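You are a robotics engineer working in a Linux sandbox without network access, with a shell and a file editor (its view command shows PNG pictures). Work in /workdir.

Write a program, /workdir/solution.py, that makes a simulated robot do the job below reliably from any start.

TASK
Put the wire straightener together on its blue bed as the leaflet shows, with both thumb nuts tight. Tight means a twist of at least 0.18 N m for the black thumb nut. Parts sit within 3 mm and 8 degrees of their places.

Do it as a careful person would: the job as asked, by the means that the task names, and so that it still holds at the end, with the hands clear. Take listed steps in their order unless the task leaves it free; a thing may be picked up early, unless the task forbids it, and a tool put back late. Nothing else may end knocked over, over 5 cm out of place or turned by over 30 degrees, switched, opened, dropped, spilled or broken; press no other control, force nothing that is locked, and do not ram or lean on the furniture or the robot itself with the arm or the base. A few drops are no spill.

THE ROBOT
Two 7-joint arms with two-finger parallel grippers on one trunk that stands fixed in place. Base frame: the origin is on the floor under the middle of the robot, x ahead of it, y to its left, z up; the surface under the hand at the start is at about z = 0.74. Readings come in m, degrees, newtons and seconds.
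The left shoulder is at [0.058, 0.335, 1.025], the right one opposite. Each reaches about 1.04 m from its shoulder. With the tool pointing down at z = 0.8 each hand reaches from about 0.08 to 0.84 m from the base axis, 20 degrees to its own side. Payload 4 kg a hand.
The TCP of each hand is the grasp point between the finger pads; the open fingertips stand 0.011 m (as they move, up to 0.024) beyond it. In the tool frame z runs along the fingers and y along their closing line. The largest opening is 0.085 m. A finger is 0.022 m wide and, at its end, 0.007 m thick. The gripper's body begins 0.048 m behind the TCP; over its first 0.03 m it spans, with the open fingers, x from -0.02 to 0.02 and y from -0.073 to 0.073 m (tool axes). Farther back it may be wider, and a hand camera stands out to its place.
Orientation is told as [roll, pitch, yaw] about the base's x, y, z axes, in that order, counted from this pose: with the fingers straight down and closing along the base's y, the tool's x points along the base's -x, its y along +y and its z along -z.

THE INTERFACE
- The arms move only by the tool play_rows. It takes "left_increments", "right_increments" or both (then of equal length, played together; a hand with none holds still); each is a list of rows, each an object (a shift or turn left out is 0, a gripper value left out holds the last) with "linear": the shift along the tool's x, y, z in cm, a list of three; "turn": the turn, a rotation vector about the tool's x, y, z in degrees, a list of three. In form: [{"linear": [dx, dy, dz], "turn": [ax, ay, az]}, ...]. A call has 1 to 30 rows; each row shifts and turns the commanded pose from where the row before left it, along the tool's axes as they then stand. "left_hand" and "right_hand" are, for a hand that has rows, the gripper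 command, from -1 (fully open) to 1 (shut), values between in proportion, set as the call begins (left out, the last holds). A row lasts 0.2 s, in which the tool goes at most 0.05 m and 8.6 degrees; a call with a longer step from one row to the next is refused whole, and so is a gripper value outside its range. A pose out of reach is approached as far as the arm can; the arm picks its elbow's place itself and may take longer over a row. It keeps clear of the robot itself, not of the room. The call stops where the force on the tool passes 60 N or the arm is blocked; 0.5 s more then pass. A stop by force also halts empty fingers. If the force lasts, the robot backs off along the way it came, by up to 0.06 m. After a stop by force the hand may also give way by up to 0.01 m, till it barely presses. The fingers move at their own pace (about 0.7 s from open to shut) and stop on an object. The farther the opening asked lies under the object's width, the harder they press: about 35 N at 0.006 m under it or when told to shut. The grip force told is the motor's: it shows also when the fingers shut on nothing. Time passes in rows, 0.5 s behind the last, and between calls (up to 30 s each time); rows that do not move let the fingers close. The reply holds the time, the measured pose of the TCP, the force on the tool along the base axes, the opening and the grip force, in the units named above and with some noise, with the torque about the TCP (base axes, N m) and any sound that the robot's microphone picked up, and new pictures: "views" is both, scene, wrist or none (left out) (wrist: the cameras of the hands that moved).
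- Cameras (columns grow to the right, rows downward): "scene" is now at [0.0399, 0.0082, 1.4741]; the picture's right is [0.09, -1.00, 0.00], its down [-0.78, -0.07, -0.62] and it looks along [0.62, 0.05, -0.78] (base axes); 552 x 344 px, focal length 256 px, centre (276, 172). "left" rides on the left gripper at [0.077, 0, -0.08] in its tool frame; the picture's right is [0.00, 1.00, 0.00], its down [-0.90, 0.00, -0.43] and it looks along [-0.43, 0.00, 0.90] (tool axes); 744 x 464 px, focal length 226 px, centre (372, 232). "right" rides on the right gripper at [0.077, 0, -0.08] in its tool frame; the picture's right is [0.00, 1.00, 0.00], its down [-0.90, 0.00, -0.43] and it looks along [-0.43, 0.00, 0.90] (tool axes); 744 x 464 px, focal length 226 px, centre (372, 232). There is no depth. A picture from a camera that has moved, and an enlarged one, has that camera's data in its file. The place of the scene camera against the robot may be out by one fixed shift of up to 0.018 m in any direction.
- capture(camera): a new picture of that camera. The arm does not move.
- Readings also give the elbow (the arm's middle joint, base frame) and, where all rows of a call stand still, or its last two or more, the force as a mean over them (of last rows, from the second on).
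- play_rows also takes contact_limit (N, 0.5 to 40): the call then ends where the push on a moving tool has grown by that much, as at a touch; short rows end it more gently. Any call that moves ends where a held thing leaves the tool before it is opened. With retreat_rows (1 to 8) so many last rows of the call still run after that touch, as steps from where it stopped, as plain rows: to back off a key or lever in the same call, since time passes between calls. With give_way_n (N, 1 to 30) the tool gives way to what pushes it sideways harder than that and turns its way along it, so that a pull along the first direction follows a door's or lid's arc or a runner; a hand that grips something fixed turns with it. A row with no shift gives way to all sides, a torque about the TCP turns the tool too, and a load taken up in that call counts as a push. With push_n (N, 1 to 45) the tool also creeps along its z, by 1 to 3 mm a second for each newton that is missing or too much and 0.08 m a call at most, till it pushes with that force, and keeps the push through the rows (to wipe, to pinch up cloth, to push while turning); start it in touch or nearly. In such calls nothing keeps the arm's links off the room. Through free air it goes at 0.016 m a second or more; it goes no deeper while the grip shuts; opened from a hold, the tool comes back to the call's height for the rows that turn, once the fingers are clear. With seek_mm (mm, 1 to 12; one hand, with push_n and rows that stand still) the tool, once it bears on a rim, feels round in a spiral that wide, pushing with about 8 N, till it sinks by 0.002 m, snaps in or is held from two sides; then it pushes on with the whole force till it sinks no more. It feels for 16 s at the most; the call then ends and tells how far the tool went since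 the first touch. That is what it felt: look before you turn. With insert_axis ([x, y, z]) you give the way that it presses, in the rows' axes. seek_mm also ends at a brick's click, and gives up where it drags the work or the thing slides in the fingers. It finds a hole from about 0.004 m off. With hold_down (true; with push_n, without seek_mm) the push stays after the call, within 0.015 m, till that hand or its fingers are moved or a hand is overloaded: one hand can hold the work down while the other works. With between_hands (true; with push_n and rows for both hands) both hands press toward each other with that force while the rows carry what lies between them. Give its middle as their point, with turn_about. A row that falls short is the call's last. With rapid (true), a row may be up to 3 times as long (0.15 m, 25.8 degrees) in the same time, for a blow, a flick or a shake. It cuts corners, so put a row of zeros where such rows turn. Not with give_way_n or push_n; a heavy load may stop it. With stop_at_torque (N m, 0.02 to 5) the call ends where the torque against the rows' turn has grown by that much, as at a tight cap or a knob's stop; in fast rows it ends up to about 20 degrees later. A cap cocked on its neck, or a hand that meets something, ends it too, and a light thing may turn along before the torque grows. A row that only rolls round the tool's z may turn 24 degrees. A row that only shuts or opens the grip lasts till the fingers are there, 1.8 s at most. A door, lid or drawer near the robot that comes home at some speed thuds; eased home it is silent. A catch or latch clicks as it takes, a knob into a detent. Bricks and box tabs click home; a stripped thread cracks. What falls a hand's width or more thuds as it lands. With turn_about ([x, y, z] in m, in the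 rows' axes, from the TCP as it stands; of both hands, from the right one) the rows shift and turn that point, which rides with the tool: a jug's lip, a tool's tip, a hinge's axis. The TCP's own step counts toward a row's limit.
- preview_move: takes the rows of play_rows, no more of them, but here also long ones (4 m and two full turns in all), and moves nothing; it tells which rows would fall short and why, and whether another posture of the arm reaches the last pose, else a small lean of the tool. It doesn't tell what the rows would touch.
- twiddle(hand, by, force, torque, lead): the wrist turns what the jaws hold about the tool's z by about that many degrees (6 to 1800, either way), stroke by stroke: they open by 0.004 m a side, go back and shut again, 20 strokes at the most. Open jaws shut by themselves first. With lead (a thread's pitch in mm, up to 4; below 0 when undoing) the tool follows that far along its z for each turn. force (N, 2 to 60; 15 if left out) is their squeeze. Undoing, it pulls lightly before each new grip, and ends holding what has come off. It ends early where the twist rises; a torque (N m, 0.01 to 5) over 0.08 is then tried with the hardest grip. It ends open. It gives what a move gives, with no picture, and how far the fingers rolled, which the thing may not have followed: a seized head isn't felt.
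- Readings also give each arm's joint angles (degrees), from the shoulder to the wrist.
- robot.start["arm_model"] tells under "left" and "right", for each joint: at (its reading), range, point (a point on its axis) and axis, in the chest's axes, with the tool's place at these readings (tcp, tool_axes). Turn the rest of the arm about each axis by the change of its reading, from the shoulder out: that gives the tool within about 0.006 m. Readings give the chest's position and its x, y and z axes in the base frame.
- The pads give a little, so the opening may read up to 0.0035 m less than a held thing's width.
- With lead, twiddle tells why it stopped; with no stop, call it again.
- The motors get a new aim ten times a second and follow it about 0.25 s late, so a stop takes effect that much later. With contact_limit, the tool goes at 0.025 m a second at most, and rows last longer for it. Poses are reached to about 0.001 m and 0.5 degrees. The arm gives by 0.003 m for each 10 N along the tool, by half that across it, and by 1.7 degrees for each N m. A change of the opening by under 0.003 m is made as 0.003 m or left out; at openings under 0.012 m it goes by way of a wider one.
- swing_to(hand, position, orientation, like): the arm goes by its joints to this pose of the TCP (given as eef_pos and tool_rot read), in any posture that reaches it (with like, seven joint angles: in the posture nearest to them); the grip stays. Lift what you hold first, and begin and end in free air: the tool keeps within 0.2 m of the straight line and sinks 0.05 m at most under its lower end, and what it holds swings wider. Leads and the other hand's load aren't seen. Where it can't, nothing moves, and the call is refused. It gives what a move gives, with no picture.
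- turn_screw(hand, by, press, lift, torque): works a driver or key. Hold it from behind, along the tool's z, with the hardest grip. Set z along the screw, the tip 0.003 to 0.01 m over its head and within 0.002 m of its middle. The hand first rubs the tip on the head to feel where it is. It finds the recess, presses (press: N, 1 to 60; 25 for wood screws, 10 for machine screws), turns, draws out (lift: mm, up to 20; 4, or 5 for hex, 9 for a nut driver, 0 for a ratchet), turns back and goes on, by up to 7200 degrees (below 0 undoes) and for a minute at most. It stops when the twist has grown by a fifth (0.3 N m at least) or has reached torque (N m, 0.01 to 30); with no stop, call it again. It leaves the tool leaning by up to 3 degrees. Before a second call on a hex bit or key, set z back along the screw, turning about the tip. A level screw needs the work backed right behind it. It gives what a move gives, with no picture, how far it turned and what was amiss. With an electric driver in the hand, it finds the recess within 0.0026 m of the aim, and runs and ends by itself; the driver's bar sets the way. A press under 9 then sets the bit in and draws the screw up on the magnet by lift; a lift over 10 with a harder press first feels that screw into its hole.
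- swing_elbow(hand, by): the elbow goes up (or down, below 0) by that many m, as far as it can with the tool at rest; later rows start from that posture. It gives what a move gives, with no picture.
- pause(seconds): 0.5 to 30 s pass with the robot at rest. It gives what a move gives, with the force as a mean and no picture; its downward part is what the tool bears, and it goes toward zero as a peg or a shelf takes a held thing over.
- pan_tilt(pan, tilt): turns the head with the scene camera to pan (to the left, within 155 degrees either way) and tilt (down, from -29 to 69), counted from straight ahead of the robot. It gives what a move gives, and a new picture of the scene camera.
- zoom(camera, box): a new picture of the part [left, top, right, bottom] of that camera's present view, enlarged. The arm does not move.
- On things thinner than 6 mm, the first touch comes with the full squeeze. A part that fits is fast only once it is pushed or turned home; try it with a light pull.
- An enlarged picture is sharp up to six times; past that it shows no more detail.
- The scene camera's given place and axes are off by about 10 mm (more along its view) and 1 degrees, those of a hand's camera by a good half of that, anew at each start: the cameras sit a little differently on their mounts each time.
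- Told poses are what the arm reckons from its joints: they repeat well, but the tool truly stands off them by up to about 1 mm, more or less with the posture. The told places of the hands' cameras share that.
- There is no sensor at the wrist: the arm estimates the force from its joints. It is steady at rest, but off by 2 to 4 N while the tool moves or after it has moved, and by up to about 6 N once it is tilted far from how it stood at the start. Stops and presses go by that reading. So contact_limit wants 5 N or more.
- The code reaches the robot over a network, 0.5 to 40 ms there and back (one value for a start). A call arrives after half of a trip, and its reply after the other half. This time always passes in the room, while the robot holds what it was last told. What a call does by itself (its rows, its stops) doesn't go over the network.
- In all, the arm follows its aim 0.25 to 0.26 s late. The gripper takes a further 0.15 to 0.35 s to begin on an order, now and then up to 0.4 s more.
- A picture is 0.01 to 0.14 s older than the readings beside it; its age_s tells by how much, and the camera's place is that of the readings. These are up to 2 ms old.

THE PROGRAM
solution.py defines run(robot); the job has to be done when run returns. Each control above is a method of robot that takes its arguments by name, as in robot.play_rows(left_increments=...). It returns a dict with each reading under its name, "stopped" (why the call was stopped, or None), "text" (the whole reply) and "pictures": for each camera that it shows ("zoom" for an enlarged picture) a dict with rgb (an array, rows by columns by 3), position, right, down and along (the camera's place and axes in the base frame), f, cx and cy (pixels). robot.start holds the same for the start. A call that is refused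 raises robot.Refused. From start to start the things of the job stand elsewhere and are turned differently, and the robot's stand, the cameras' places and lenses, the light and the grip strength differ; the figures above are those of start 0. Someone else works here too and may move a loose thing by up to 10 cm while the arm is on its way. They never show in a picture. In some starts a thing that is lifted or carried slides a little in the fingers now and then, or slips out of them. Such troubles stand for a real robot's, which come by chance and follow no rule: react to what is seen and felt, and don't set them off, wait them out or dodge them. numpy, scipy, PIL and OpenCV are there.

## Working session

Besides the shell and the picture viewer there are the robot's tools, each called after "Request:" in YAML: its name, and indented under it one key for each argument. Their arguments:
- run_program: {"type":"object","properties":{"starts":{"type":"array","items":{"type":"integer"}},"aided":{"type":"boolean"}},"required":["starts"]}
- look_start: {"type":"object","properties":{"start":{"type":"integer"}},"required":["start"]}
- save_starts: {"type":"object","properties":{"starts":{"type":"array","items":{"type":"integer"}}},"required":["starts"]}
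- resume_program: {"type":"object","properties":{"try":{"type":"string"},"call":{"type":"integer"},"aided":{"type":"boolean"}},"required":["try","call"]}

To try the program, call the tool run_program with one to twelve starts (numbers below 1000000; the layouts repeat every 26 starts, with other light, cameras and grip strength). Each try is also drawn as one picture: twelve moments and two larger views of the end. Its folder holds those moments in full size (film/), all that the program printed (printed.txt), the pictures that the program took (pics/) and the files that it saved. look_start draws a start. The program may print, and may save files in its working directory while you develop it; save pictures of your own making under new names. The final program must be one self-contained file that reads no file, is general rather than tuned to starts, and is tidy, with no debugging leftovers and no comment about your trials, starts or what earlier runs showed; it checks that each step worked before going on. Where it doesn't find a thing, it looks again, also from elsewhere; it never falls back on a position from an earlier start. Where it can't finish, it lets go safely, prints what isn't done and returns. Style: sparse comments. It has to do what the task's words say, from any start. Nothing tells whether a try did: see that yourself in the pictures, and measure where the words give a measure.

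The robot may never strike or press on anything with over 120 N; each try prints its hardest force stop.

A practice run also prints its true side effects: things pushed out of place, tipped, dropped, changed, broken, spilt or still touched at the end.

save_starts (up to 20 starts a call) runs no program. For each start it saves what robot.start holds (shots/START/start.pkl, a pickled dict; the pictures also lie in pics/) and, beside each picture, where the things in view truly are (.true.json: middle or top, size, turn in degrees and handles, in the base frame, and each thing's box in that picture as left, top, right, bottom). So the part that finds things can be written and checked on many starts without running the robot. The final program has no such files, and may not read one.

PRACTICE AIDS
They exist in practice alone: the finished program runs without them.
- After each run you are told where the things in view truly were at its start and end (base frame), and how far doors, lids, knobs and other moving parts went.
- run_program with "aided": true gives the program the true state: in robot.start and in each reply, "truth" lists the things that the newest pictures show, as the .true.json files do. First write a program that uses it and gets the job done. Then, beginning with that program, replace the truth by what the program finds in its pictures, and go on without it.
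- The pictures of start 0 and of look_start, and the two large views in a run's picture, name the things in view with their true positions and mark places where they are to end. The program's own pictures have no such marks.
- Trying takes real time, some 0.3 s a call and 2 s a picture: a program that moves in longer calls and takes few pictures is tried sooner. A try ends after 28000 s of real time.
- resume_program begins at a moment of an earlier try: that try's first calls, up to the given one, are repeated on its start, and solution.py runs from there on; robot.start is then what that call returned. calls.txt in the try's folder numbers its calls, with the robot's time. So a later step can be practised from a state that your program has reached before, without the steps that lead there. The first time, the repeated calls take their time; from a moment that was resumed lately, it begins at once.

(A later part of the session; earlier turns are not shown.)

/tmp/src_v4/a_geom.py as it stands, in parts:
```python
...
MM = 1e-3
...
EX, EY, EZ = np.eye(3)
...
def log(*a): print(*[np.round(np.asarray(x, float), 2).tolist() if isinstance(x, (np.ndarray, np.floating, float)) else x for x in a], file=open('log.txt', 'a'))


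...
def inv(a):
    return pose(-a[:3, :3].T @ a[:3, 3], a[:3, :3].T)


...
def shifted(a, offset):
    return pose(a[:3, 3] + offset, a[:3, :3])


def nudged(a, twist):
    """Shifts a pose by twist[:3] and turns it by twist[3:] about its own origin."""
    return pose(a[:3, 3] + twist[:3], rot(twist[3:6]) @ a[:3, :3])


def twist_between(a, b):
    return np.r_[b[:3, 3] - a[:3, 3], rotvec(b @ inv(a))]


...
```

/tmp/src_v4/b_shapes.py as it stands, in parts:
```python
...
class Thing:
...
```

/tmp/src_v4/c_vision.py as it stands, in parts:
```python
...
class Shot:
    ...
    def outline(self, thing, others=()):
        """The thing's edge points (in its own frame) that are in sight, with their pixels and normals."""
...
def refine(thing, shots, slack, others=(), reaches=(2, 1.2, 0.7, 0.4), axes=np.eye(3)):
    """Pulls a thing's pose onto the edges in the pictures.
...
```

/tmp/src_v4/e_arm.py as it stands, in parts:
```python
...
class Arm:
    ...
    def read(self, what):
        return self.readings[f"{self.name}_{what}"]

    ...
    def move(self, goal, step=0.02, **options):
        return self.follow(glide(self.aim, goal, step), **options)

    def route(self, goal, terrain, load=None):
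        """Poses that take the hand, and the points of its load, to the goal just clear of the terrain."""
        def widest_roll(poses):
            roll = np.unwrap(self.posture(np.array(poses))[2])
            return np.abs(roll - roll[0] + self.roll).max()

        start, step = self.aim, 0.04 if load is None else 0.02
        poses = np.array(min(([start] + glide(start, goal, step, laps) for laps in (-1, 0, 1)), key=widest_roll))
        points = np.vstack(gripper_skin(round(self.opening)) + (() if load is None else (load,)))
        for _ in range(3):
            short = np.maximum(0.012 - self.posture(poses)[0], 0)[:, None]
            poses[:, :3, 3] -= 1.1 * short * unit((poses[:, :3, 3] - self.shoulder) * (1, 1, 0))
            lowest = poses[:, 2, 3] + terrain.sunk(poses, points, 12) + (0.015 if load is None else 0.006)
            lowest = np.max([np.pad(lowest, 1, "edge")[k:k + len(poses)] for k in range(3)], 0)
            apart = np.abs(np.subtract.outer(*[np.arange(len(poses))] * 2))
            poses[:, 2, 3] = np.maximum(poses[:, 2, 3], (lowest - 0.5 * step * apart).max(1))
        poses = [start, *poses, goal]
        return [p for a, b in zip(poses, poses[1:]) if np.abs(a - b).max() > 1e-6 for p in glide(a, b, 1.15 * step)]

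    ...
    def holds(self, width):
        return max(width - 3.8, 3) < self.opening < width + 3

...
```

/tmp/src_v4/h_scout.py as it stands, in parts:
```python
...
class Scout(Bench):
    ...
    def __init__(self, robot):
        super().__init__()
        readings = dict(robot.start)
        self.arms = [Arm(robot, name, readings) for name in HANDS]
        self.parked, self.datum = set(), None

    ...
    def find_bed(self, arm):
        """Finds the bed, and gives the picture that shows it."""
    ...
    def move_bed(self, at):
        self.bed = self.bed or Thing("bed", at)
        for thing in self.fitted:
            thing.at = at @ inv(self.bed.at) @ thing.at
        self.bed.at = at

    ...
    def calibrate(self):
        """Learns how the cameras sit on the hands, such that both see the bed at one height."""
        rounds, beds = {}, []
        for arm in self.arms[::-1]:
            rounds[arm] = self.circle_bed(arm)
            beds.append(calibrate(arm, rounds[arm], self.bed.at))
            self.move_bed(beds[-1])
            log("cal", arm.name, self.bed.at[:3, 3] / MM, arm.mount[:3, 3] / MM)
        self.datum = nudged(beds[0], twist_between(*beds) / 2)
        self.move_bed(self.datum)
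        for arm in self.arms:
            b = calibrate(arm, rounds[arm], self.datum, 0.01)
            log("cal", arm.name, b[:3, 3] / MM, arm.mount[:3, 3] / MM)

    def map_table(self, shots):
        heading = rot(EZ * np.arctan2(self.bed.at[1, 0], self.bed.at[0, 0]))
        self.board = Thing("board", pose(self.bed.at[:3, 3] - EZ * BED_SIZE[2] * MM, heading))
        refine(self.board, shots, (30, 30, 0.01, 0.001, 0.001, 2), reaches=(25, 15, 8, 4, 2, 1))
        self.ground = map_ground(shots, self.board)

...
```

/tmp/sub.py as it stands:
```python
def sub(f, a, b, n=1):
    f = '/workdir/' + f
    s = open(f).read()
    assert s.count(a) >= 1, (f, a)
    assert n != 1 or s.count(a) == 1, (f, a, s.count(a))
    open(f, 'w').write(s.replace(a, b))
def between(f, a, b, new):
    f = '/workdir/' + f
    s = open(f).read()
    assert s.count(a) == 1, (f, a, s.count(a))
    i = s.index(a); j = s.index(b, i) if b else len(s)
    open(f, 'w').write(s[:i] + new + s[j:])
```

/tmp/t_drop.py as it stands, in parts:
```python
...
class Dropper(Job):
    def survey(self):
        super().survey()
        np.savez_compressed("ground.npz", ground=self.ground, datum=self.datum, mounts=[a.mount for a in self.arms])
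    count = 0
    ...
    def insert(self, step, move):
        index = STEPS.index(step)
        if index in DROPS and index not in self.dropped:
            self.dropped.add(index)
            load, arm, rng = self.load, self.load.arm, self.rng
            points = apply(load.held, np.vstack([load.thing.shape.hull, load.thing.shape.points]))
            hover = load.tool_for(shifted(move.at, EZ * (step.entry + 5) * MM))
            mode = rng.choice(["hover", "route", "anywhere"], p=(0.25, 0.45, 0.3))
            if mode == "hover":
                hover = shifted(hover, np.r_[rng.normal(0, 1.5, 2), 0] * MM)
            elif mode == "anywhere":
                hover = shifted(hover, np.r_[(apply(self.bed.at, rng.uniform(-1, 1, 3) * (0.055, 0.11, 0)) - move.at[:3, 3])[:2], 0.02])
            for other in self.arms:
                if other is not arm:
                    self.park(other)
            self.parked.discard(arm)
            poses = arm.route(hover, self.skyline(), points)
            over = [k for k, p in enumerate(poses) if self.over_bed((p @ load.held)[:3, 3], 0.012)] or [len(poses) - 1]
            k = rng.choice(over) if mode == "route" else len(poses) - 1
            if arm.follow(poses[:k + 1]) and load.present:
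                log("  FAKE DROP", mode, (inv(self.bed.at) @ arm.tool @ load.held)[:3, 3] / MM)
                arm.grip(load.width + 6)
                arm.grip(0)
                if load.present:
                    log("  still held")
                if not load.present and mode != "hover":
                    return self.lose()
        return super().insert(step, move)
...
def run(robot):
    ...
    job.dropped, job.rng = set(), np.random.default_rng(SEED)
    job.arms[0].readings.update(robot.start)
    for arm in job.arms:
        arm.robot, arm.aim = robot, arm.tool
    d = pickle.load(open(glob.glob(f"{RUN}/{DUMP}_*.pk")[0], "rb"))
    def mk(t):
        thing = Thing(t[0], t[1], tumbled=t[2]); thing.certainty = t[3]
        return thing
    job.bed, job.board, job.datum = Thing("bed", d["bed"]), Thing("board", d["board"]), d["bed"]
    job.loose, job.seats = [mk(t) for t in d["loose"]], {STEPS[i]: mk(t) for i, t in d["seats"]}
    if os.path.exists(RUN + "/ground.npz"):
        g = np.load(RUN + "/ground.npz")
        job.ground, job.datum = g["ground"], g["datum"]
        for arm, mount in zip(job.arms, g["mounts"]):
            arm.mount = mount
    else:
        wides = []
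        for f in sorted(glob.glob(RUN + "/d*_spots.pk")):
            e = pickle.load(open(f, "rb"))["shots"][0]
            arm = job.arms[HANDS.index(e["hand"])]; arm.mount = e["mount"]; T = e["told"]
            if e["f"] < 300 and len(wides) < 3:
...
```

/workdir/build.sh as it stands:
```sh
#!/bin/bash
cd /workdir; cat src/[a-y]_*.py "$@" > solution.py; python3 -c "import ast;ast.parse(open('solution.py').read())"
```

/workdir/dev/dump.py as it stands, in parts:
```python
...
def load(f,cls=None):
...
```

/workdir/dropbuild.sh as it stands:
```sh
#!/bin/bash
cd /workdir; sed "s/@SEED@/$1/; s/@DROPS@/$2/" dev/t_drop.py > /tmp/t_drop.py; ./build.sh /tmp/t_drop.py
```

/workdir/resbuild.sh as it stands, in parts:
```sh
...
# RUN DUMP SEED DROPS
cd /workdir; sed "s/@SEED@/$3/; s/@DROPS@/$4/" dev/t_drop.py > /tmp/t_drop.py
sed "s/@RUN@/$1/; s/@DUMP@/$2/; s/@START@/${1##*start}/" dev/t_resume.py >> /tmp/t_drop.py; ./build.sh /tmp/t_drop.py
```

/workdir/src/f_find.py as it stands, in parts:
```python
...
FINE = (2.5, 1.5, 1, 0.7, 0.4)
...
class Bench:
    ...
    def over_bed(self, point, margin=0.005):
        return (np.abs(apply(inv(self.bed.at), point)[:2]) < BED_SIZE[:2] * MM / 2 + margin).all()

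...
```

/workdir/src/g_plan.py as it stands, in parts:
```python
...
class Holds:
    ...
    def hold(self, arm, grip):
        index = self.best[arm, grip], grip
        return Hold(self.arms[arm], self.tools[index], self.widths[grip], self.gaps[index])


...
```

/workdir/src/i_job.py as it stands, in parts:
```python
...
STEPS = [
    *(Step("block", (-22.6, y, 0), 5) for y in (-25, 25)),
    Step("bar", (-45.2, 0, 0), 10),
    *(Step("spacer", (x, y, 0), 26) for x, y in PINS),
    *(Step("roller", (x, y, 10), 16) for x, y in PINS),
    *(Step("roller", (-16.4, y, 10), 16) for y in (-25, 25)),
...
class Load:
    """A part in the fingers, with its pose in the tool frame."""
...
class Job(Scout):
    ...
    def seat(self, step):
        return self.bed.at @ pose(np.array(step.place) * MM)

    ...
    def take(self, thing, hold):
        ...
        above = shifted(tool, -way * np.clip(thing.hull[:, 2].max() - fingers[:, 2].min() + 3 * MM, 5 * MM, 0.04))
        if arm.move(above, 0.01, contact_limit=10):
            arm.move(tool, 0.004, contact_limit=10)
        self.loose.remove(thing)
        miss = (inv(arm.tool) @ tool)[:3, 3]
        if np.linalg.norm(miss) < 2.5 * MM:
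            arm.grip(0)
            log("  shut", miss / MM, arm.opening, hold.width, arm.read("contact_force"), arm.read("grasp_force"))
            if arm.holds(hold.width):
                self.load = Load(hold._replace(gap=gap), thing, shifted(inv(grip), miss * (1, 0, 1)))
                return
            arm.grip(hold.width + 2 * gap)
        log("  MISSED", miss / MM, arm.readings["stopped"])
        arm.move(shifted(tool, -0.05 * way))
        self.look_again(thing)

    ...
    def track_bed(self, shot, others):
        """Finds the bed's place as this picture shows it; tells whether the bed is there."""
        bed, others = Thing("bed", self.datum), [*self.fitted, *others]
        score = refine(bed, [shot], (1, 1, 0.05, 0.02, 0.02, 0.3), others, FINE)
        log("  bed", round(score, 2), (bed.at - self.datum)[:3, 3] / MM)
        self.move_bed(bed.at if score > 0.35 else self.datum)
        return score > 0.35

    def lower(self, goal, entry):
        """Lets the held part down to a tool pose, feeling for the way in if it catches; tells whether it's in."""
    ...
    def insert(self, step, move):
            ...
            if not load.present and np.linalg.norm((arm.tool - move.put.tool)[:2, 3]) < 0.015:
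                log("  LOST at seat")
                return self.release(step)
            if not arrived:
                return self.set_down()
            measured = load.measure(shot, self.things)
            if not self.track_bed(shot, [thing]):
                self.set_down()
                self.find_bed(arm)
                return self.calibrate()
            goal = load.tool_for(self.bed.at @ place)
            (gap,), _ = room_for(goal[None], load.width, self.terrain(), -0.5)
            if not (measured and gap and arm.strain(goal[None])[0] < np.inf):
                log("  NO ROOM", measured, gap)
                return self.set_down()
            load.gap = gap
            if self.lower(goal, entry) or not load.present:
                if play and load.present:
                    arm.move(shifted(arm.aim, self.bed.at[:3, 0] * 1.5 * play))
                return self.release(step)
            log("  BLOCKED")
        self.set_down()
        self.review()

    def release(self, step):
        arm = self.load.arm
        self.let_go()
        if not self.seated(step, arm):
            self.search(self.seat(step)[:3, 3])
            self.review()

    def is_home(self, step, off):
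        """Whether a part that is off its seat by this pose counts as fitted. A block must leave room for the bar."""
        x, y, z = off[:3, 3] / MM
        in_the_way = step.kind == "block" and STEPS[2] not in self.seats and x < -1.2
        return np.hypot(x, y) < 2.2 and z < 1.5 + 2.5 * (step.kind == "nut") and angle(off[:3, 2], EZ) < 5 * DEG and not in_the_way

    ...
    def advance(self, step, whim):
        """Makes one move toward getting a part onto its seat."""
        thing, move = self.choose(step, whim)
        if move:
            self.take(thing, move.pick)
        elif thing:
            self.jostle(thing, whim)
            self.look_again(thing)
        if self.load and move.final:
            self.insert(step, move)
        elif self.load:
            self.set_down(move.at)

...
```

View /tmp/m1.png

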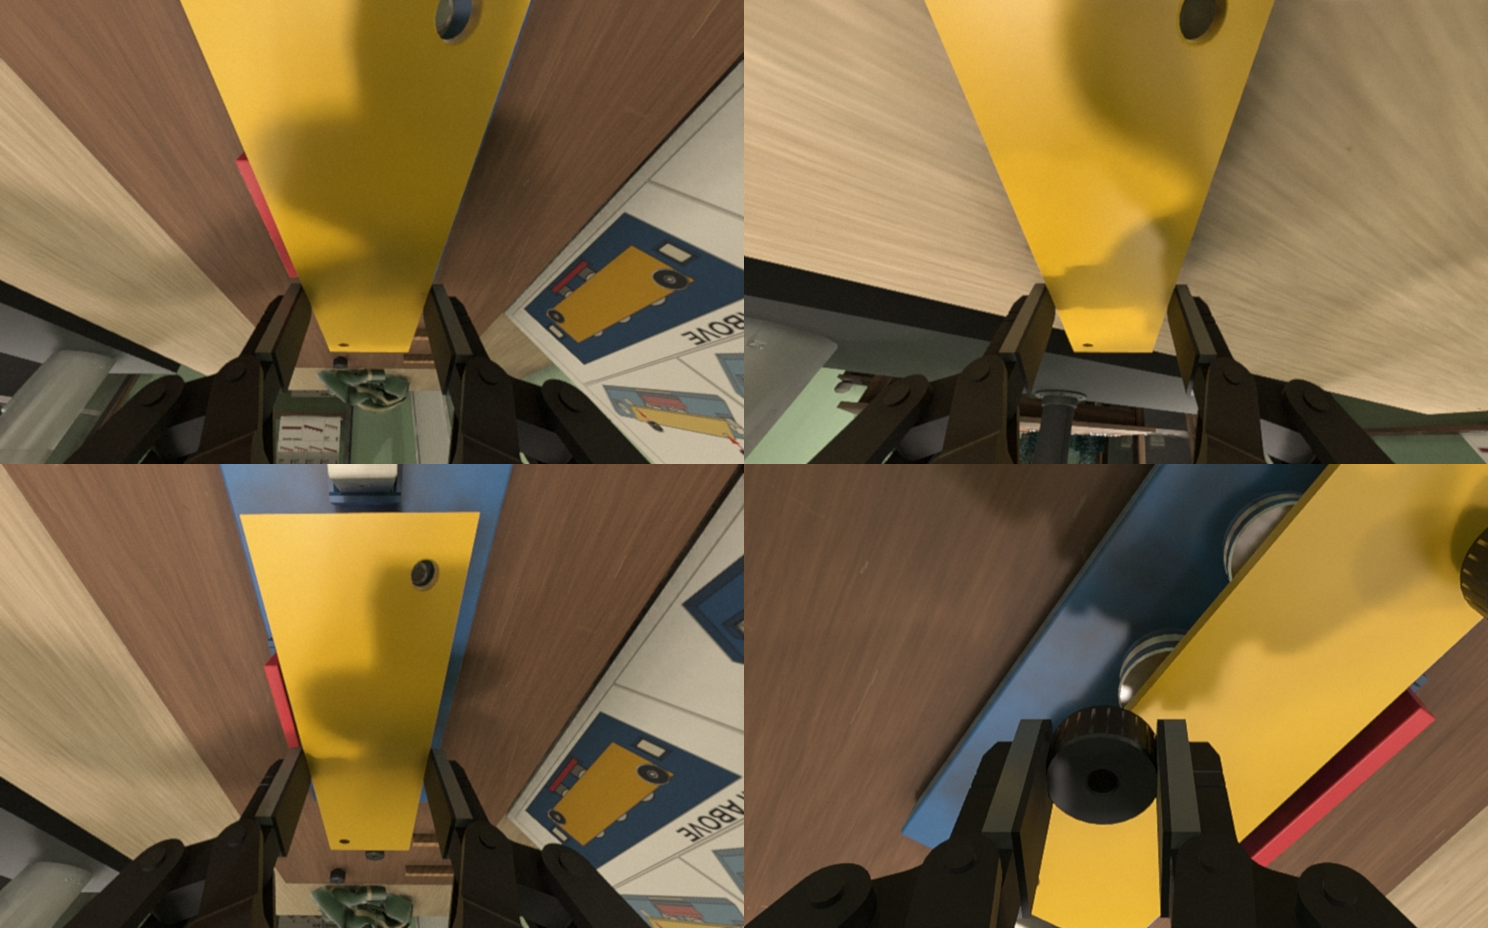

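```bash
cd /workdir && cat > /tmp/ed.py <<'EOF'
exec(open('/tmp/sub.py').read())
J='src/i_job.py'; H='src/h_scout.py'
sub(J,'''            if arm.holds(hold.width):
                self.load = Load(hold._replace(gap=gap), thing, shifted(inv(grip), miss * (1, 0, 1)))
                return
''','''            if arm.holds(hold.width) and (not self.over_bed(thing.centre) or arm.ease_up(0.025)):
                self.load = Load(hold._replace(gap=gap), thing, shifted(inv(grip), miss * (1, 0, 1)))
                return
''')
sub('src/e_arm.py','''    def route(self, goal''','''    def ease_up(self, height):
        """Raises the hand unless what it holds is caught; tells whether it came up."""
        return self.move(shifted(self.aim, height * EZ), 0.005, contact_limit=15)

    def route(self, goal''')
sub(J,'''        """Finds the bed's place as this picture shows it; tells whether the bed is there."""
        bed, others = Thing("bed", self.datum), [*self.fitted, *others]
        score = refine(bed, [shot], (1, 1, 0.05, 0.02, 0.02, 0.3), others, FINE)
        log("  bed", round(score, 2), (bed.at - self.datum)[:3, 3] / MM)
        self.move_bed(bed.at if score > 0.35 else self.datum)
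        return score > 0.35
''','''        """Finds the bed's place as this picture shows it; gives False if it is plainly gone from there."""
        datum = self.datums[shot.arm]
        bed, others = Thing("bed", datum), [*self.fitted, *others]
        in_sight = len(shot.outline(bed, others)[0]) > 100
        score = refine(bed, [shot], (1, 1, 0.05, 0.02, 0.02, 0.3), others, FINE)
        log("  bed", round(score, 2), (bed.at - datum)[:3, 3] / MM, len(shot.outline(bed, others)[0]))
        self.move_bed(bed.at if score > 0.35 else datum)
        return score > 0.25 or not in_sight
''')
sub(J,'''                self.find_bed(arm)
                return self.calibrate()
''','''                return self.survey()
''')
sub(J,'''            if self.lower(goal, entry) or not load.present:
                if play and load.present:
                    arm.move(shifted(arm.aim, self.bed.at[:3, 0] * 1.5 * play))
                return self.release(step)
            log("  BLOCKED")
''','''            if self.lower(goal, entry):
                if play and load.present:
                    arm.move(shifted(arm.aim, self.bed.at[:3, 0] * 1.5 * play))
                return self.release(step)
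            log("  BLOCKED")
            if not (load.present and arm.ease_up(0.012)):
                return self.release(step)
''')
sub(J,'''        """Makes one move toward getting a part onto its seat."""
''','''        """Makes one move toward getting a part onto its seat."""
        for nut, stud in itertools.product(self.loose, STEPS[-2:]):
            if nut.kind == "nut" and stud not in self.seats and self.is_home(stud, inv(self.seat(stud)) @ nut.at):
                self.seats[stud] = nut  # its thread has caught, so it can't be lifted
                return self.loose.remove(nut)
''')
sub(H,'self.parked, self.datum = set(), None','self.parked, self.datums = set(), {}')
between(H,'''        self.datum = nudged(''','''    def map_table''','''        self.move_bed(nudged(beds[0], twist_between(*beds) / 2))
        self.datums = {arm: calibrate(arm, rounds[arm], self.bed.at, 0.01) for arm in self.arms}

''')
sub(H,'''    def survey(self):
''','''    def survey(self):
        self.loose = []
''')
sub('dev/t_drop.py','datum=self.datum,','datums=[self.datums[a] for a in self.arms],')
sub('dev/t_resume.py','job.bed, job.board, job.datum = Thing("bed", d["bed"]), Thing("board", d["board"]), d["bed"]','job.bed, job.board, job.datums = Thing("bed", d["bed"]), Thing("board", d["board"]), {a: d["bed"] for a in job.arms}')
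sub('dev/t_resume.py','job.ground, job.datum = g["ground"], g["datum"]','job.ground, job.datums = g["ground"], dict(zip(job.arms, g["datums"]))')
sub('dev/t_drop.py','''                if not load.present and mode != "hover":''','''                if not load.present and mode != "hover" and k < len(poses) - 1:''')
EOF
cat /tmp/sub.py; python3 /tmp/ed.py && sed -n 95,112p src/h_scout.py && ./resbuild.sh 024_start11 d061 2 "(14,15)"
```

```text
def sub(f, a, b, n=1):
    f = '/workdir/' + f
    s = open(f).read()
    assert s.count(a) >= 1, (f, a)
    assert n != 1 or s.count(a) == 1, (f, a, s.count(a))
    open(f, 'w').write(s.replace(a, b))
def between(f, a, b, new):
    f = '/workdir/' + f
    s = open(f).read()
    assert s.count(a) == 1, (f, a, s.count(a))
    i = s.index(a); j = s.index(b, i) if b else len(s)
    open(f, 'w').write(s[:i] + new + s[j:])
        for thing in self.fitted:
            thing.at = at @ inv(self.bed.at) @ thing.at
        self.bed.at = at

    def circle_bed(self, arm):
        """Looks at the bed from several sides; gives the shots with their matches on it."""
        shots, sightings = [], []

        def wish(tools, rays):
            turned = sum(np.exp(-(turn_between(tools, shot.tool) / (60 * DEG)) ** 2) for shot in shots)
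            return 3 * turned + 0.5 * afresh(shots, self.bed.centre)(tools, rays)

        while len(sightings) < 6 and len(shots) < 14 and self.face(self.bed.centre, 0.25, wish, [arm]):
            shots.append(arm.snap(apply(self.bed.at, self.bed.shape.hull * (1.3, 1.15, 1))))
            score, bed = lock_bed(shots[-1], self.bed.at)
            if score > 0.45:
                sightings.append((shots[-1], matches(bed, shots[-1], (), 0.4 * MM)))
        if len(sightings) < 4:
```

Request:
resume_program:
  try: "024_start11"
  call: 494
  aided: true

```text
start 11: the program ran to its end; ended at 2106 s after 221 calls; force stops 0; side effects: none; picture: runs/027_start11/film.png
truly, at the start (base frame, m): slide block middle [0.483, 0.062, 0.764], turned -67.0 degrees; white wire guide middle [0.594, -0.13, 0.773], turned 70.0 degrees; slide block middle [0.577, 0.452, 0.771], turned 160.0 degrees; white wire guide middle [0.524, -0.091, 0.773], turned -108.0 degrees; brass spacer middle [0.716, 0.323, 0.763], turned 82.0 degrees; brass spacer middle [0.662, 0.476, 0.763], turned -25.0 degrees; brass spacer middle [0.758, 0.49, 0.763], turned 120.0 degrees; grooved roller middle [0.643, 0.27, 0.765], turned -134.0 degrees; grooved roller middle [0.731, 0.444, 0.765], turned 96.0 degrees; grooved roller middle [0.701, 0.531, 0.765], turned -141.0 degrees; grooved roller middle [0.826, 0.474, 0.757], turned -93.0 degrees; grooved roller middle [0.803, 0.378, 0.765], turned -179.0 degrees; red setting bar middle [0.757, 0.16, 0.771], turned -84.0 degrees; yellow keeper plate middle [0.75, -0.18, 0.773], turned -90.0 degrees; black thumb nut middle [0.661, -0.154, 0.766], turned -162.0 degrees; black thumb nut middle [0.601, -0.253, 0.766], turned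 -6.0 degrees
truly, at the end (base frame, m): slide block middle [0.632, 0.135, 0.788], turned -90.0 degrees; white wire guide middle [0.655, 0.001, 0.79], turned 90.0 degrees; slide block middle [0.632, 0.086, 0.788], turned -90.0 degrees; white wire guide middle [0.655, 0.22, 0.79], turned -89.0 degrees; brass spacer middle [0.672, 0.16, 0.78], turned 22.0 degrees; grooved roller middle [0.672, 0.06, 0.792], turned -93.0 degrees; grooved roller middle [0.672, 0.11, 0.792], turned -23.0 degrees; grooved roller middle [0.672, 0.16, 0.792], turned 58.0 degrees; grooved roller middle [0.638, 0.135, 0.792], turned 105.0 degrees; grooved roller middle [0.639, 0.085, 0.792], turned 151.0 degrees; red setting bar middle [0.609, 0.111, 0.788], turned -90.0 degrees; yellow keeper plate middle [0.655, 0.109, 0.804], turned -90.0 degrees; black thumb nut middle [0.638, 0.029, 0.821], turned -150.0 degrees; black thumb nut middle [0.672, 0.191, 0.821], turned -61.0 degrees; green cloth middle [0.643, -0.512, 0.759], its own corners [[0.741, -0.592, 0.741], [0.651, -0.453, 0.744], [0.685, -0.421, 0.758], [0.511, -0.614, 0.741]], 31% lying open
```

```bash
cd /workdir && grep -vE "^  (dump)|^refit|  spot " runs/027_start11/log.txt | cut -c1-160 | sed -n 17,140p
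```

```text
  seated guide 0.86 0.47 [-0.4, 0.04, 0.31] [1.48, 0.56, 2.11]
  REVIEW []
plate (0, 0, 26.5) t 1529.0 at [739.0, 53.0, 769.0] left cost inf True lean 53.0 50.0
  JOSTLE 3.72 left [687.21, 26.97, 803.36] [711.46, 40.97, 803.36]
  pushed [711.5, 40.9, 803.6] None
  study 2 [742.0, 46.0, 761.0] plate 0.74 plate 0.78 1.0
plate (0, 0, 26.5) t 1570.0 at [740.0, 53.0, 761.0] left cost inf True lean 50.0 50.0
  JOSTLE 3.88 left [734.45, 53.89, 788.76] [756.1, 41.39, 788.76]
  pushed [755.6, 41.0, 789.7] None
  study 2 [747.0, 33.0, 764.0] plate 0.77 plate 0.77 0.04
plate (0, 0, 26.5) t 1601.4 at [750.0, 48.0, 761.0] left cost inf True lean 50.0 50.0
  JOSTLE 3.68 left [744.25, 48.17, 788.37] [756.75, 26.52, 788.37]
  pushed [756.1, 28.3, 790.5] None
  study 2 [758.0, 22.0, 762.0] plate 0.71 plate 0.74 0.01
plate (0, 0, 26.5) t 1638.9 at [761.0, 28.0, 761.0] left cost 5.11 True lean 19.0 19.0
  shift [0.17, -0.31, 0.37] 0.05 gap 3.5
  shut [0.81, 0.07, 0.61] 56.0 56 [-1.5, -1.5, 0.5] 31.5
  in hand 0.76 [-1.38, -0.06, 0.05] [-2.22, 0.48, -1.03]
  bed 0.9 [0.43, -0.53, 0.0] 114
  short [0.47, 0.15, 1.19] [0.2, -1.9, 1.9] gap 6.0 None
  bed 0.82 [0.31, -0.53, -0.0] 274
  seated plate 0.86 1.0 [0.34, -0.82, 0.39] [-0.11, -0.14, -0.1]
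nut (-17, -81, 37.5) t 1661.9 at [601.0, -253.0, 765.0] right cost 0.19 True lean 0.0 0.0
  shift [0.58, 0.27, 0.04] 3.47 gap 6.0
  shut [0.56, -0.06, -0.09] 25.6 26 [-1.7, 0.4, 0.5] 32.1
  FAKE DROP route [-21.86, -118.58, 47.73]
  LOST [633.0, -7.7, 849.9]
nut (-17, -81, 37.5) t 1707.0 at [627.0, -10.0, 782.0] left cost 19.82 False lean 51.0 39.0
  shift [-0.59, 0.03, 0.11] 0.04 gap 6.0
  shut [-0.15, -0.31, -0.29] 25.6 26 [2.0, -6.6, 0.3] 31.8
  in hand 0.73 [-0.65, 0.07, 0.01] [-0.07, -1.47, 0.08]
  down [-0.61, 0.41, -0.66] None
nut (-17, -81, 37.5) t 1750.9 at [661.0, -153.0, 765.0] right cost 0.19 True lean 0.0 0.0
  shift [1.36, -0.98, 0.03] 0.4 gap 6.0
  shut [0.07, 0.46, 0.99] 25.2 26 [-2.2, -0.5, 0.5] 31.9
  in hand 0.74 [-1.51, 0.19, 0.01] [-1.22, -0.36, -0.02]
  bed 0.8 [1.43, -0.43, 0.01] 161
  short [-0.02, 0.27, 5.13] [-1.6, -0.7, 1.5] gap 6.0 ght hand): the force on the tool changed
  SEEK [-1.52, 0.87, 0.13] [-0.6, -0.3, 1.1] ght hand): it sank and bears again, or i
  bed 0.8 [1.48, -0.56, 0.02] 211
  seated nut 0.87 0.65 [-0.01, 0.34, 0.93] [0.73, 0.13, 0.01]
nut (17, 81, 37.5) t 1794.7 at [423.0, -1.0, 752.0] left cost 9.42 False lean 39.0 51.0
  shift [1.16, 0.8, 0.16] 0.11 gap 6.0
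  shut [0.07, -0.05, -0.73] 25.2 26 [0.5, -5.4, 1.0] 32.0
  in hand 0.89 [0.4, 0.02, 0.02] [0.11, 1.72, 0.13]
  down [-0.28, 0.56, -0.03] None
nut (17, 81, 37.5) t 1838.4 at [424.0, 80.0, 747.0] left cost 0.19 True lean 0.0 0.0
  shift [0.15, 0.16, -0.03] 0.21 gap 6.0
  shut [0.03, 0.49, -0.22] 26.0 26 [-0.3, -2.1, -1.6] 31.8
  FAKE DROP anywhere [-44.87, 21.68, 67.18]
  LOST at seat
  bed 0.87 [0.32, -0.56, 0.0] 83
  seated nut 0.23 0.0 [-0.89, -3.22, 0.23] [-0.11, 0.68, 0.0]
  bed 0.81 [0.56, -0.65, -0.01] 253
  seated nut 0.26 0.0 [2.19, 9.92, 0.5] [-0.27, -0.12, -0.01]
  bed 0.79 [1.34, -0.58, 0.01] 219
  seated nut 0.21 0.0 [-13.68, -0.62, -0.36] [-0.27, 0.09, -0.0]
  bed 0.79 [1.31, -0.27, 0.02] 407
  seated bar 0.71 1.0 [-0.05, -0.08, -0.01] [-0.16, -0.85, 0.05]
  bed 0.75 [1.44, 0.09, 0.05] 262
  seated guide 0.82 0.54 [-0.15, 0.25, 0.33] [1.07, -0.03, -2.11]
  bed 0.7 [0.03, -0.21, -0.07] 269
  seated guide 0.8 0.51 [-0.07, 0.28, 0.42] [-1.91, -0.25, 0.54]
  REVIEW []
nut (17, 81, 37.5) t 1914.9 at [675.0, -35.0, 770.0] right cost 15.52 False lean 0.0 0.0
  blank [672.0, -32.0, 770.0]
  study 2 [850.0, -4.0, 714.0] nut 0.08 nut 0.17 92.7
  study 2 [669.0, 19.0, 782.0] nut 0.19 nut 0.25 59.25
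  study 3 [670.0, 15.0, 787.0] nut 0.15 nut 0.16 91.49
  study 2 [601.0, 131.0, 811.0] nut 0.63 nut 0.65 0.07
nut (17, 81, 37.5) t 2016.3 at [612.0, 131.0, 808.0] left cost 0.83 True lean 0.0 0.0
  shift [-1.23, 0.01, -0.02] 3.7 gap 6.0
  shut [-0.07, 0.97, -0.86] 25.2 26 [-0.7, -2.4, -0.3] 31.6
  in hand 0.82 [-0.29, 0.1, 0.03] [0.11, 0.07, 0.01]
  bed 0.9 [0.34, -0.81, 0.0] 61
  short [-0.04, -0.03, 0.85] [-0.9, -1.1, 0.8] gap 6.0 ft hand): the force on the tool changed 
  bed 0.87 [0.47, -0.63, 0.01] 76
  seated nut 0.83 0.35 [-0.11, 1.0, -0.04] [0.92, -0.1, 0.02]
  bed 0.8 [0.65, -0.67, 0.02] 373
  seated bar 0.8 1.0 [0.24, 0.07, 0.04] [0.12, -1.13, -0.17]
  bed 0.69 [0.98, -0.02, 0.05] 342
  seated guide 0.77 0.57 [-0.12, 0.03, 0.35] [0.74, -0.34, 2.38]
  bed 0.63 [0.1, 0.1, -0.08] 263
  seated guide 0.81 0.58 [-0.11, 0.32, 0.43] [-1.95, -0.31, 0.49]
  REVIEW []
END 2105.8 59 pending 0
```

```bash
cd /workdir && ./dropbuild.sh 1 "()" && df -h /workdir | tail -1
```

```text
/dev/vda        252G  4.9G   77G   6% /
```

Request:
run_program:
  starts: [1,2,7,8,9,10]
  aided: true

```text
start 1: the program ran to its end; ended at 1405 s after 618 calls; force stops 0; side effects: none; picture: runs/028_start1/film.png
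truly, at the start (base frame, m): slide block middle [0.611, 0.094, 0.771], turned -63.0 degrees; white wire guide middle [0.558, -0.101, 0.773], turned -145.0 degrees; slide block middle [0.629, 0.325, 0.771], turned -90.0 degrees; white wire guide middle [0.63, -0.286, 0.773], turned 39.0 degrees; brass spacer middle [0.858, -0.019, 0.763], turned 91.0 degrees; brass spacer middle [0.732, 0.452, 0.763], turned 44.0 degrees; brass spacer middle [0.772, 0.453, 0.763], turned 9.0 degrees; grooved roller middle [0.799, 0.223, 0.765], turned -9.0 degrees; grooved roller middle [0.679, 0.232, 0.765], turned 15.0 degrees; grooved roller middle [0.714, 0.311, 0.765], turned -72.0 degrees; grooved roller middle [0.741, 0.38, 0.765], turned 122.0 degrees; grooved roller middle [0.66, 0.465, 0.765], turned 175.0 degrees; red setting bar middle [0.7, -0.13, 0.771], turned -90.0 degrees; yellow keeper plate middle [0.8, -0.23, 0.773], turned -90.0 degrees; black thumb nut middle [0.735, -0.232, 0.766], turned -65.0 degrees; black thumb nut middle [0.672, -0.273, 0.766], turned 129.0 degrees
truly, at the end (base frame, m): white wire guide middle [0.705, 0.17, 0.79], turned -89.0 degrees; slide block middle [0.682, 0.085, 0.788], turned -90.0 degrees; white wire guide middle [0.705, -0.05, 0.79], turned 90.0 degrees; grooved roller middle [0.722, 0.01, 0.792], turned 36.0 degrees; grooved roller middle [0.689, 0.034, 0.792], turned 90.0 degrees; grooved roller middle [0.722, 0.06, 0.792], turned -11.0 degrees; grooved roller middle [0.689, 0.084, 0.792], turned 119.0 degrees; grooved roller middle [0.721, 0.11, 0.792], turned 151.0 degrees; red setting bar middle [0.659, 0.06, 0.788], turned -90.0 degrees; yellow keeper plate middle [0.863, -0.184, 0.762], turned -85.0 degrees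; black thumb nut middle [0.735, -0.232, 0.766], turned -65.0 degrees; black thumb nut middle [0.672, -0.273, 0.766], turned 129.0 degrees; green cloth middle [0.692, -0.562, 0.759], its own corners [[0.79, -0.643, 0.741], [0.701, -0.503, 0.744], [0.735, -0.471, 0.758], [0.56, -0.664, 0.741]], 31% lying open
Stopped: a plate could not be fitted

start 2: the program ran to its end; ended at 1435 s after 452 calls; force stops 0; side effects: none; picture: runs/028_start2/film.png
truly, at the start (base frame, m): slide block middle [0.548, 0.253, 0.771], turned 162.0 degrees; white wire guide middle [0.417, -0.17, 0.746], turned 34.0 degrees; slide block middle [0.528, 0.356, 0.771], turned 48.0 degrees; white wire guide middle [0.484, -0.145, 0.773], turned 139.0 degrees; brass spacer middle [0.702, 0.236, 0.763], turned -171.0 degrees; brass spacer middle [0.686, 0.433, 0.763], turned 98.0 degrees; brass spacer middle [0.646, 0.286, 0.763], turned -99.0 degrees; grooved roller middle [0.708, 0.174, 0.765], turned -92.0 degrees; grooved roller middle [0.6, 0.346, 0.765], turned -83.0 degrees; grooved roller middle [0.751, 0.429, 0.765], turned -30.0 degrees; grooved roller middle [0.757, 0.361, 0.765], turned 156.0 degrees; grooved roller middle [0.694, 0.481, 0.765], turned -12.0 degrees; red setting bar middle [0.714, -0.073, 0.771], turned 10.0 degrees; yellow keeper plate middle [0.7, -0.23, 0.773], turned -90.0 degrees; black thumb nut middle [0.624, -0.221, 0.766], turned 58.0 degrees; black thumb nut middle [0.575, -0.252, 0.766], turned 127.0 degrees
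truly, at the end (base frame, m): slide block middle [0.583, 0.035, 0.788], turned -90.0 degrees; white wire guide middle [0.605, 0.17, 0.79], turned 90.0 degrees; slide block middle [0.583, 0.085, 0.788], turned -90.0 degrees; brass spacer middle [0.622, 0.11, 0.78], turned -82.0 degrees; brass spacer middle [0.622, 0.06, 0.78], turned -23.0 degrees; grooved roller middle [0.622, 0.01, 0.792], turned -32.0 degrees; grooved roller middle [0.622, 0.06, 0.792], turned 112.0 degrees; grooved roller middle [0.589, 0.085, 0.792], turned -90.0 degrees; grooved roller middle [0.589, 0.035, 0.792], turned 127.0 degrees; grooved roller middle [0.622, 0.11, 0.792], turned 166.0 degrees; red setting bar middle [0.559, 0.06, 0.788], turned 90.0 degrees; yellow keeper plate middle [0.606, 0.06, 0.804], turned -90.0 degrees; black thumb nut middle [0.622, 0.141, 0.815], turned -7.0 degrees; black thumb nut middle [0.588, -0.021, 0.815], turned 95.0 degrees; green cloth middle [0.592, -0.562, 0.759], its own corners [[0.69, -0.643, 0.741], [0.601, -0.503, 0.744], [0.635, -0.471, 0.758], [0.46, -0.664, 0.741]], 31% lying open

start 7: the program ran to its end; ended at 1401 s after 437 calls; force stops 0; side effects: none; picture: runs/028_start7/film.png
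truly, at the start (base frame, m): slide block middle [0.593, 0.141, 0.771], turned -31.0 degrees; white wire guide middle [0.567, -0.057, 0.773], turned 165.0 degrees; slide block middle [0.579, 0.225, 0.771], turned -90.0 degrees; white wire guide middle [0.521, -0.243, 0.773], turned 74.0 degrees; brass spacer middle [0.779, 0.056, 0.763], turned -161.0 degrees; brass spacer middle [0.62, 0.345, 0.763], turned -26.0 degrees; brass spacer middle [0.814, 0.34, 0.763], turned 40.0 degrees; grooved roller middle [0.763, -0.12, 0.765], turned -51.0 degrees; grooved roller middle [0.668, 0.369, 0.765], turned -66.0 degrees; grooved roller middle [0.668, 0.305, 0.765], turned -84.0 degrees; grooved roller middle [0.803, 0.293, 0.765], turned 129.0 degrees; grooved roller middle [0.766, 0.368, 0.765], turned 134.0 degrees; red setting bar middle [0.735, -0.21, 0.771], turned -5.0 degrees; yellow keeper plate middle [0.75, -0.33, 0.773], turned -90.0 degrees; black thumb nut middle [0.678, -0.375, 0.766], turned 37.0 degrees; black thumb nut middle [0.662, -0.449, 0.766], turned 44.0 degrees
truly, at the end (base frame, m): slide block middle [0.631, -0.064, 0.788], turned -90.0 degrees; white wire guide middle [0.655, 0.07, 0.79], turned -90.0 degrees; slide block middle [0.632, -0.015, 0.788], turned -90.0 degrees; brass spacer middle [0.672, -0.089, 0.78], turned 159.0 degrees; brass spacer middle [0.672, 0.01, 0.78], turned -22.0 degrees; brass spacer middle [0.672, -0.039, 0.78], turned 23.0 degrees; grooved roller middle [0.672, -0.089, 0.792], turned 25.0 degrees; grooved roller middle [0.672, 0.011, 0.792], turned -125.0 degrees; grooved roller middle [0.672, -0.04, 0.792], turned -68.0 degrees; grooved roller middle [0.636, -0.064, 0.792], turned 156.0 degrees; grooved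 roller middle [0.639, -0.015, 0.792], turned 134.0 degrees; red setting bar middle [0.609, -0.04, 0.788], turned 90.0 degrees; yellow keeper plate middle [0.655, -0.039, 0.804], turned 89.0 degrees; black thumb nut middle [0.672, 0.041, 0.815], turned 64.0 degrees; black thumb nut middle [0.638, -0.121, 0.815], turned 39.0 degrees; green cloth middle [0.643, -0.662, 0.759], its own corners [[0.741, -0.742, 0.741], [0.651, -0.603, 0.744], [0.685, -0.571, 0.758], [0.511, -0.764, 0.741]], 31% lying open

start 8: the program ran to its end; ended at 2233 s after 800 calls; force stops 0; side effects: none; picture: runs/028_start8/film.png
truly, at the start (base frame, m): 
truly, at the end (base frame, m): 
Stopped: no nut is to be found

start 9: the program ran to its end; ended at 1428 s after 469 calls; force stops 0; side effects: none; picture: runs/028_start9/film.png
truly, at the start (base frame, m): slide block middle [0.586, 0.22, 0.771], turned 147.0 degrees; white wire guide middle [0.534, -0.062, 0.773], turned 89.0 degrees; slide block middle [0.566, 0.006, 0.771], turned 176.0 degrees; white wire guide middle [0.497, -0.121, 0.773], turned 63.0 degrees; brass spacer middle [0.736, 0.25, 0.763], turned 127.0 degrees; brass spacer middle [0.668, 0.358, 0.763], turned 67.0 degrees; brass spacer middle [0.63, 0.369, 0.763], turned -87.0 degrees; grooved roller middle [0.785, 0.236, 0.765], turned 128.0 degrees; grooved roller middle [0.61, 0.475, 0.765], turned 81.0 degrees; grooved roller middle [0.756, 0.445, 0.765], turned -105.0 degrees; grooved roller middle [0.795, 0.306, 0.765], turned -110.0 degrees; grooved roller middle [0.789, 0.374, 0.765], turned 110.0 degrees; red setting bar middle [0.723, -0.11, 0.771], turned -175.0 degrees; yellow keeper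 plate middle [0.75, -0.23, 0.773], turned -90.0 degrees; black thumb nut middle [0.689, -0.201, 0.766], turned -38.0 degrees; black thumb nut middle [0.658, -0.392, 0.751], turned -168.0 degrees
truly, at the end (base frame, m): slide block middle [0.632, 0.085, 0.788], turned -90.0 degrees; white wire guide middle [0.656, 0.17, 0.79], turned 90.0 degrees; slide block middle [0.632, 0.035, 0.788], turned -90.0 degrees; white wire guide middle [0.655, -0.05, 0.79], turned 90.0 degrees; brass spacer middle [0.672, 0.11, 0.78], turned -41.0 degrees; grooved roller middle [0.639, 0.085, 0.792], turned -23.0 degrees; grooved roller middle [0.639, 0.035, 0.792], turned -65.0 degrees; red setting bar middle [0.61, 0.06, 0.788], turned -90.0 degrees; yellow keeper plate middle [0.654, 0.059, 0.804], turned -90.0 degrees; black thumb nut middle [0.638, -0.021, 0.815], turned -147.0 degrees; black thumb nut middle [0.672, 0.141, 0.815], turned 174.0 degrees; green cloth middle [0.642, -0.562, 0.759], its own corners [[0.74, -0.643, 0.741], [0.651, -0.503, 0.744], [0.685, -0.471, 0.758], [0.51, -0.664, 0.741]], 31% lying open

start 10: the program ran to its end; ended at 1657 s after 717 calls; force stops 0; side effects: none; picture: runs/028_start10/film.png
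truly, at the start (base frame, m): slide block middle [0.613, 0.014, 0.771], turned -108.0 degrees; white wire guide middle [0.52, 0.019, 0.746], turned 152.0 degrees; slide block middle [0.629, 0.325, 0.771], turned -90.0 degrees; white wire guide middle [0.554, -0.024, 0.773], turned -45.0 degrees; brass spacer middle [0.685, 0.217, 0.763], turned -131.0 degrees; brass spacer middle [0.787, 0.287, 0.763], turned 7.0 degrees; brass spacer middle [0.835, 0.452, 0.763], turned 129.0 degrees; grooved roller middle [0.844, 0.102, 0.765], turned 47.0 degrees; grooved roller middle [0.743, 0.301, 0.765], turned 84.0 degrees; grooved roller middle [0.746, 0.354, 0.765], turned 165.0 degrees; grooved roller middle [0.665, 0.381, 0.765], turned 163.0 degrees; grooved roller middle [0.666, 0.432, 0.765], turned 95.0 degrees; red setting bar middle [0.723, -0.12, 0.771], turned 81.0 degrees; yellow keeper plate middle [0.8, -0.23, 0.773], turned -90.0 degrees; black thumb nut middle [0.696, -0.426, 0.748], turned 141.0 degrees; black thumb nut middle [0.697, -0.258, 0.766], turned 25.0 degrees
truly, at the end (base frame, m): slide block middle [0.682, 0.036, 0.788], turned -90.0 degrees; white wire guide middle [0.705, 0.17, 0.79], turned -90.0 degrees; slide block middle [0.682, 0.086, 0.788], turned -90.0 degrees; white wire guide middle [0.705, -0.05, 0.79], turned -90.0 degrees; grooved roller middle [0.722, 0.011, 0.792], turned -27.0 degrees; grooved roller middle [0.689, 0.036, 0.792], turned 147.0 degrees; grooved roller middle [0.723, 0.06, 0.792], turned 2.0 degrees; grooved roller middle [0.689, 0.086, 0.792], turned 167.0 degrees; grooved roller middle [0.722, 0.11, 0.792], turned -144.0 degrees; red setting bar middle [0.66, 0.06, 0.788], turned 90.0 degrees; yellow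 keeper plate middle [0.824, -0.225, 0.773], turned -88.0 degrees; black thumb nut middle [0.696, -0.426, 0.748], turned 141.0 degrees; black thumb nut middle [0.697, -0.258, 0.766], turned 25.0 degrees; green cloth middle [0.693, -0.562, 0.759], its own corners [[0.791, -0.642, 0.741], [0.701, -0.503, 0.744], [0.734, -0.474, 0.757], [0.561, -0.664, 0.741]], 31% lying open
Stopped: too many pictures
```

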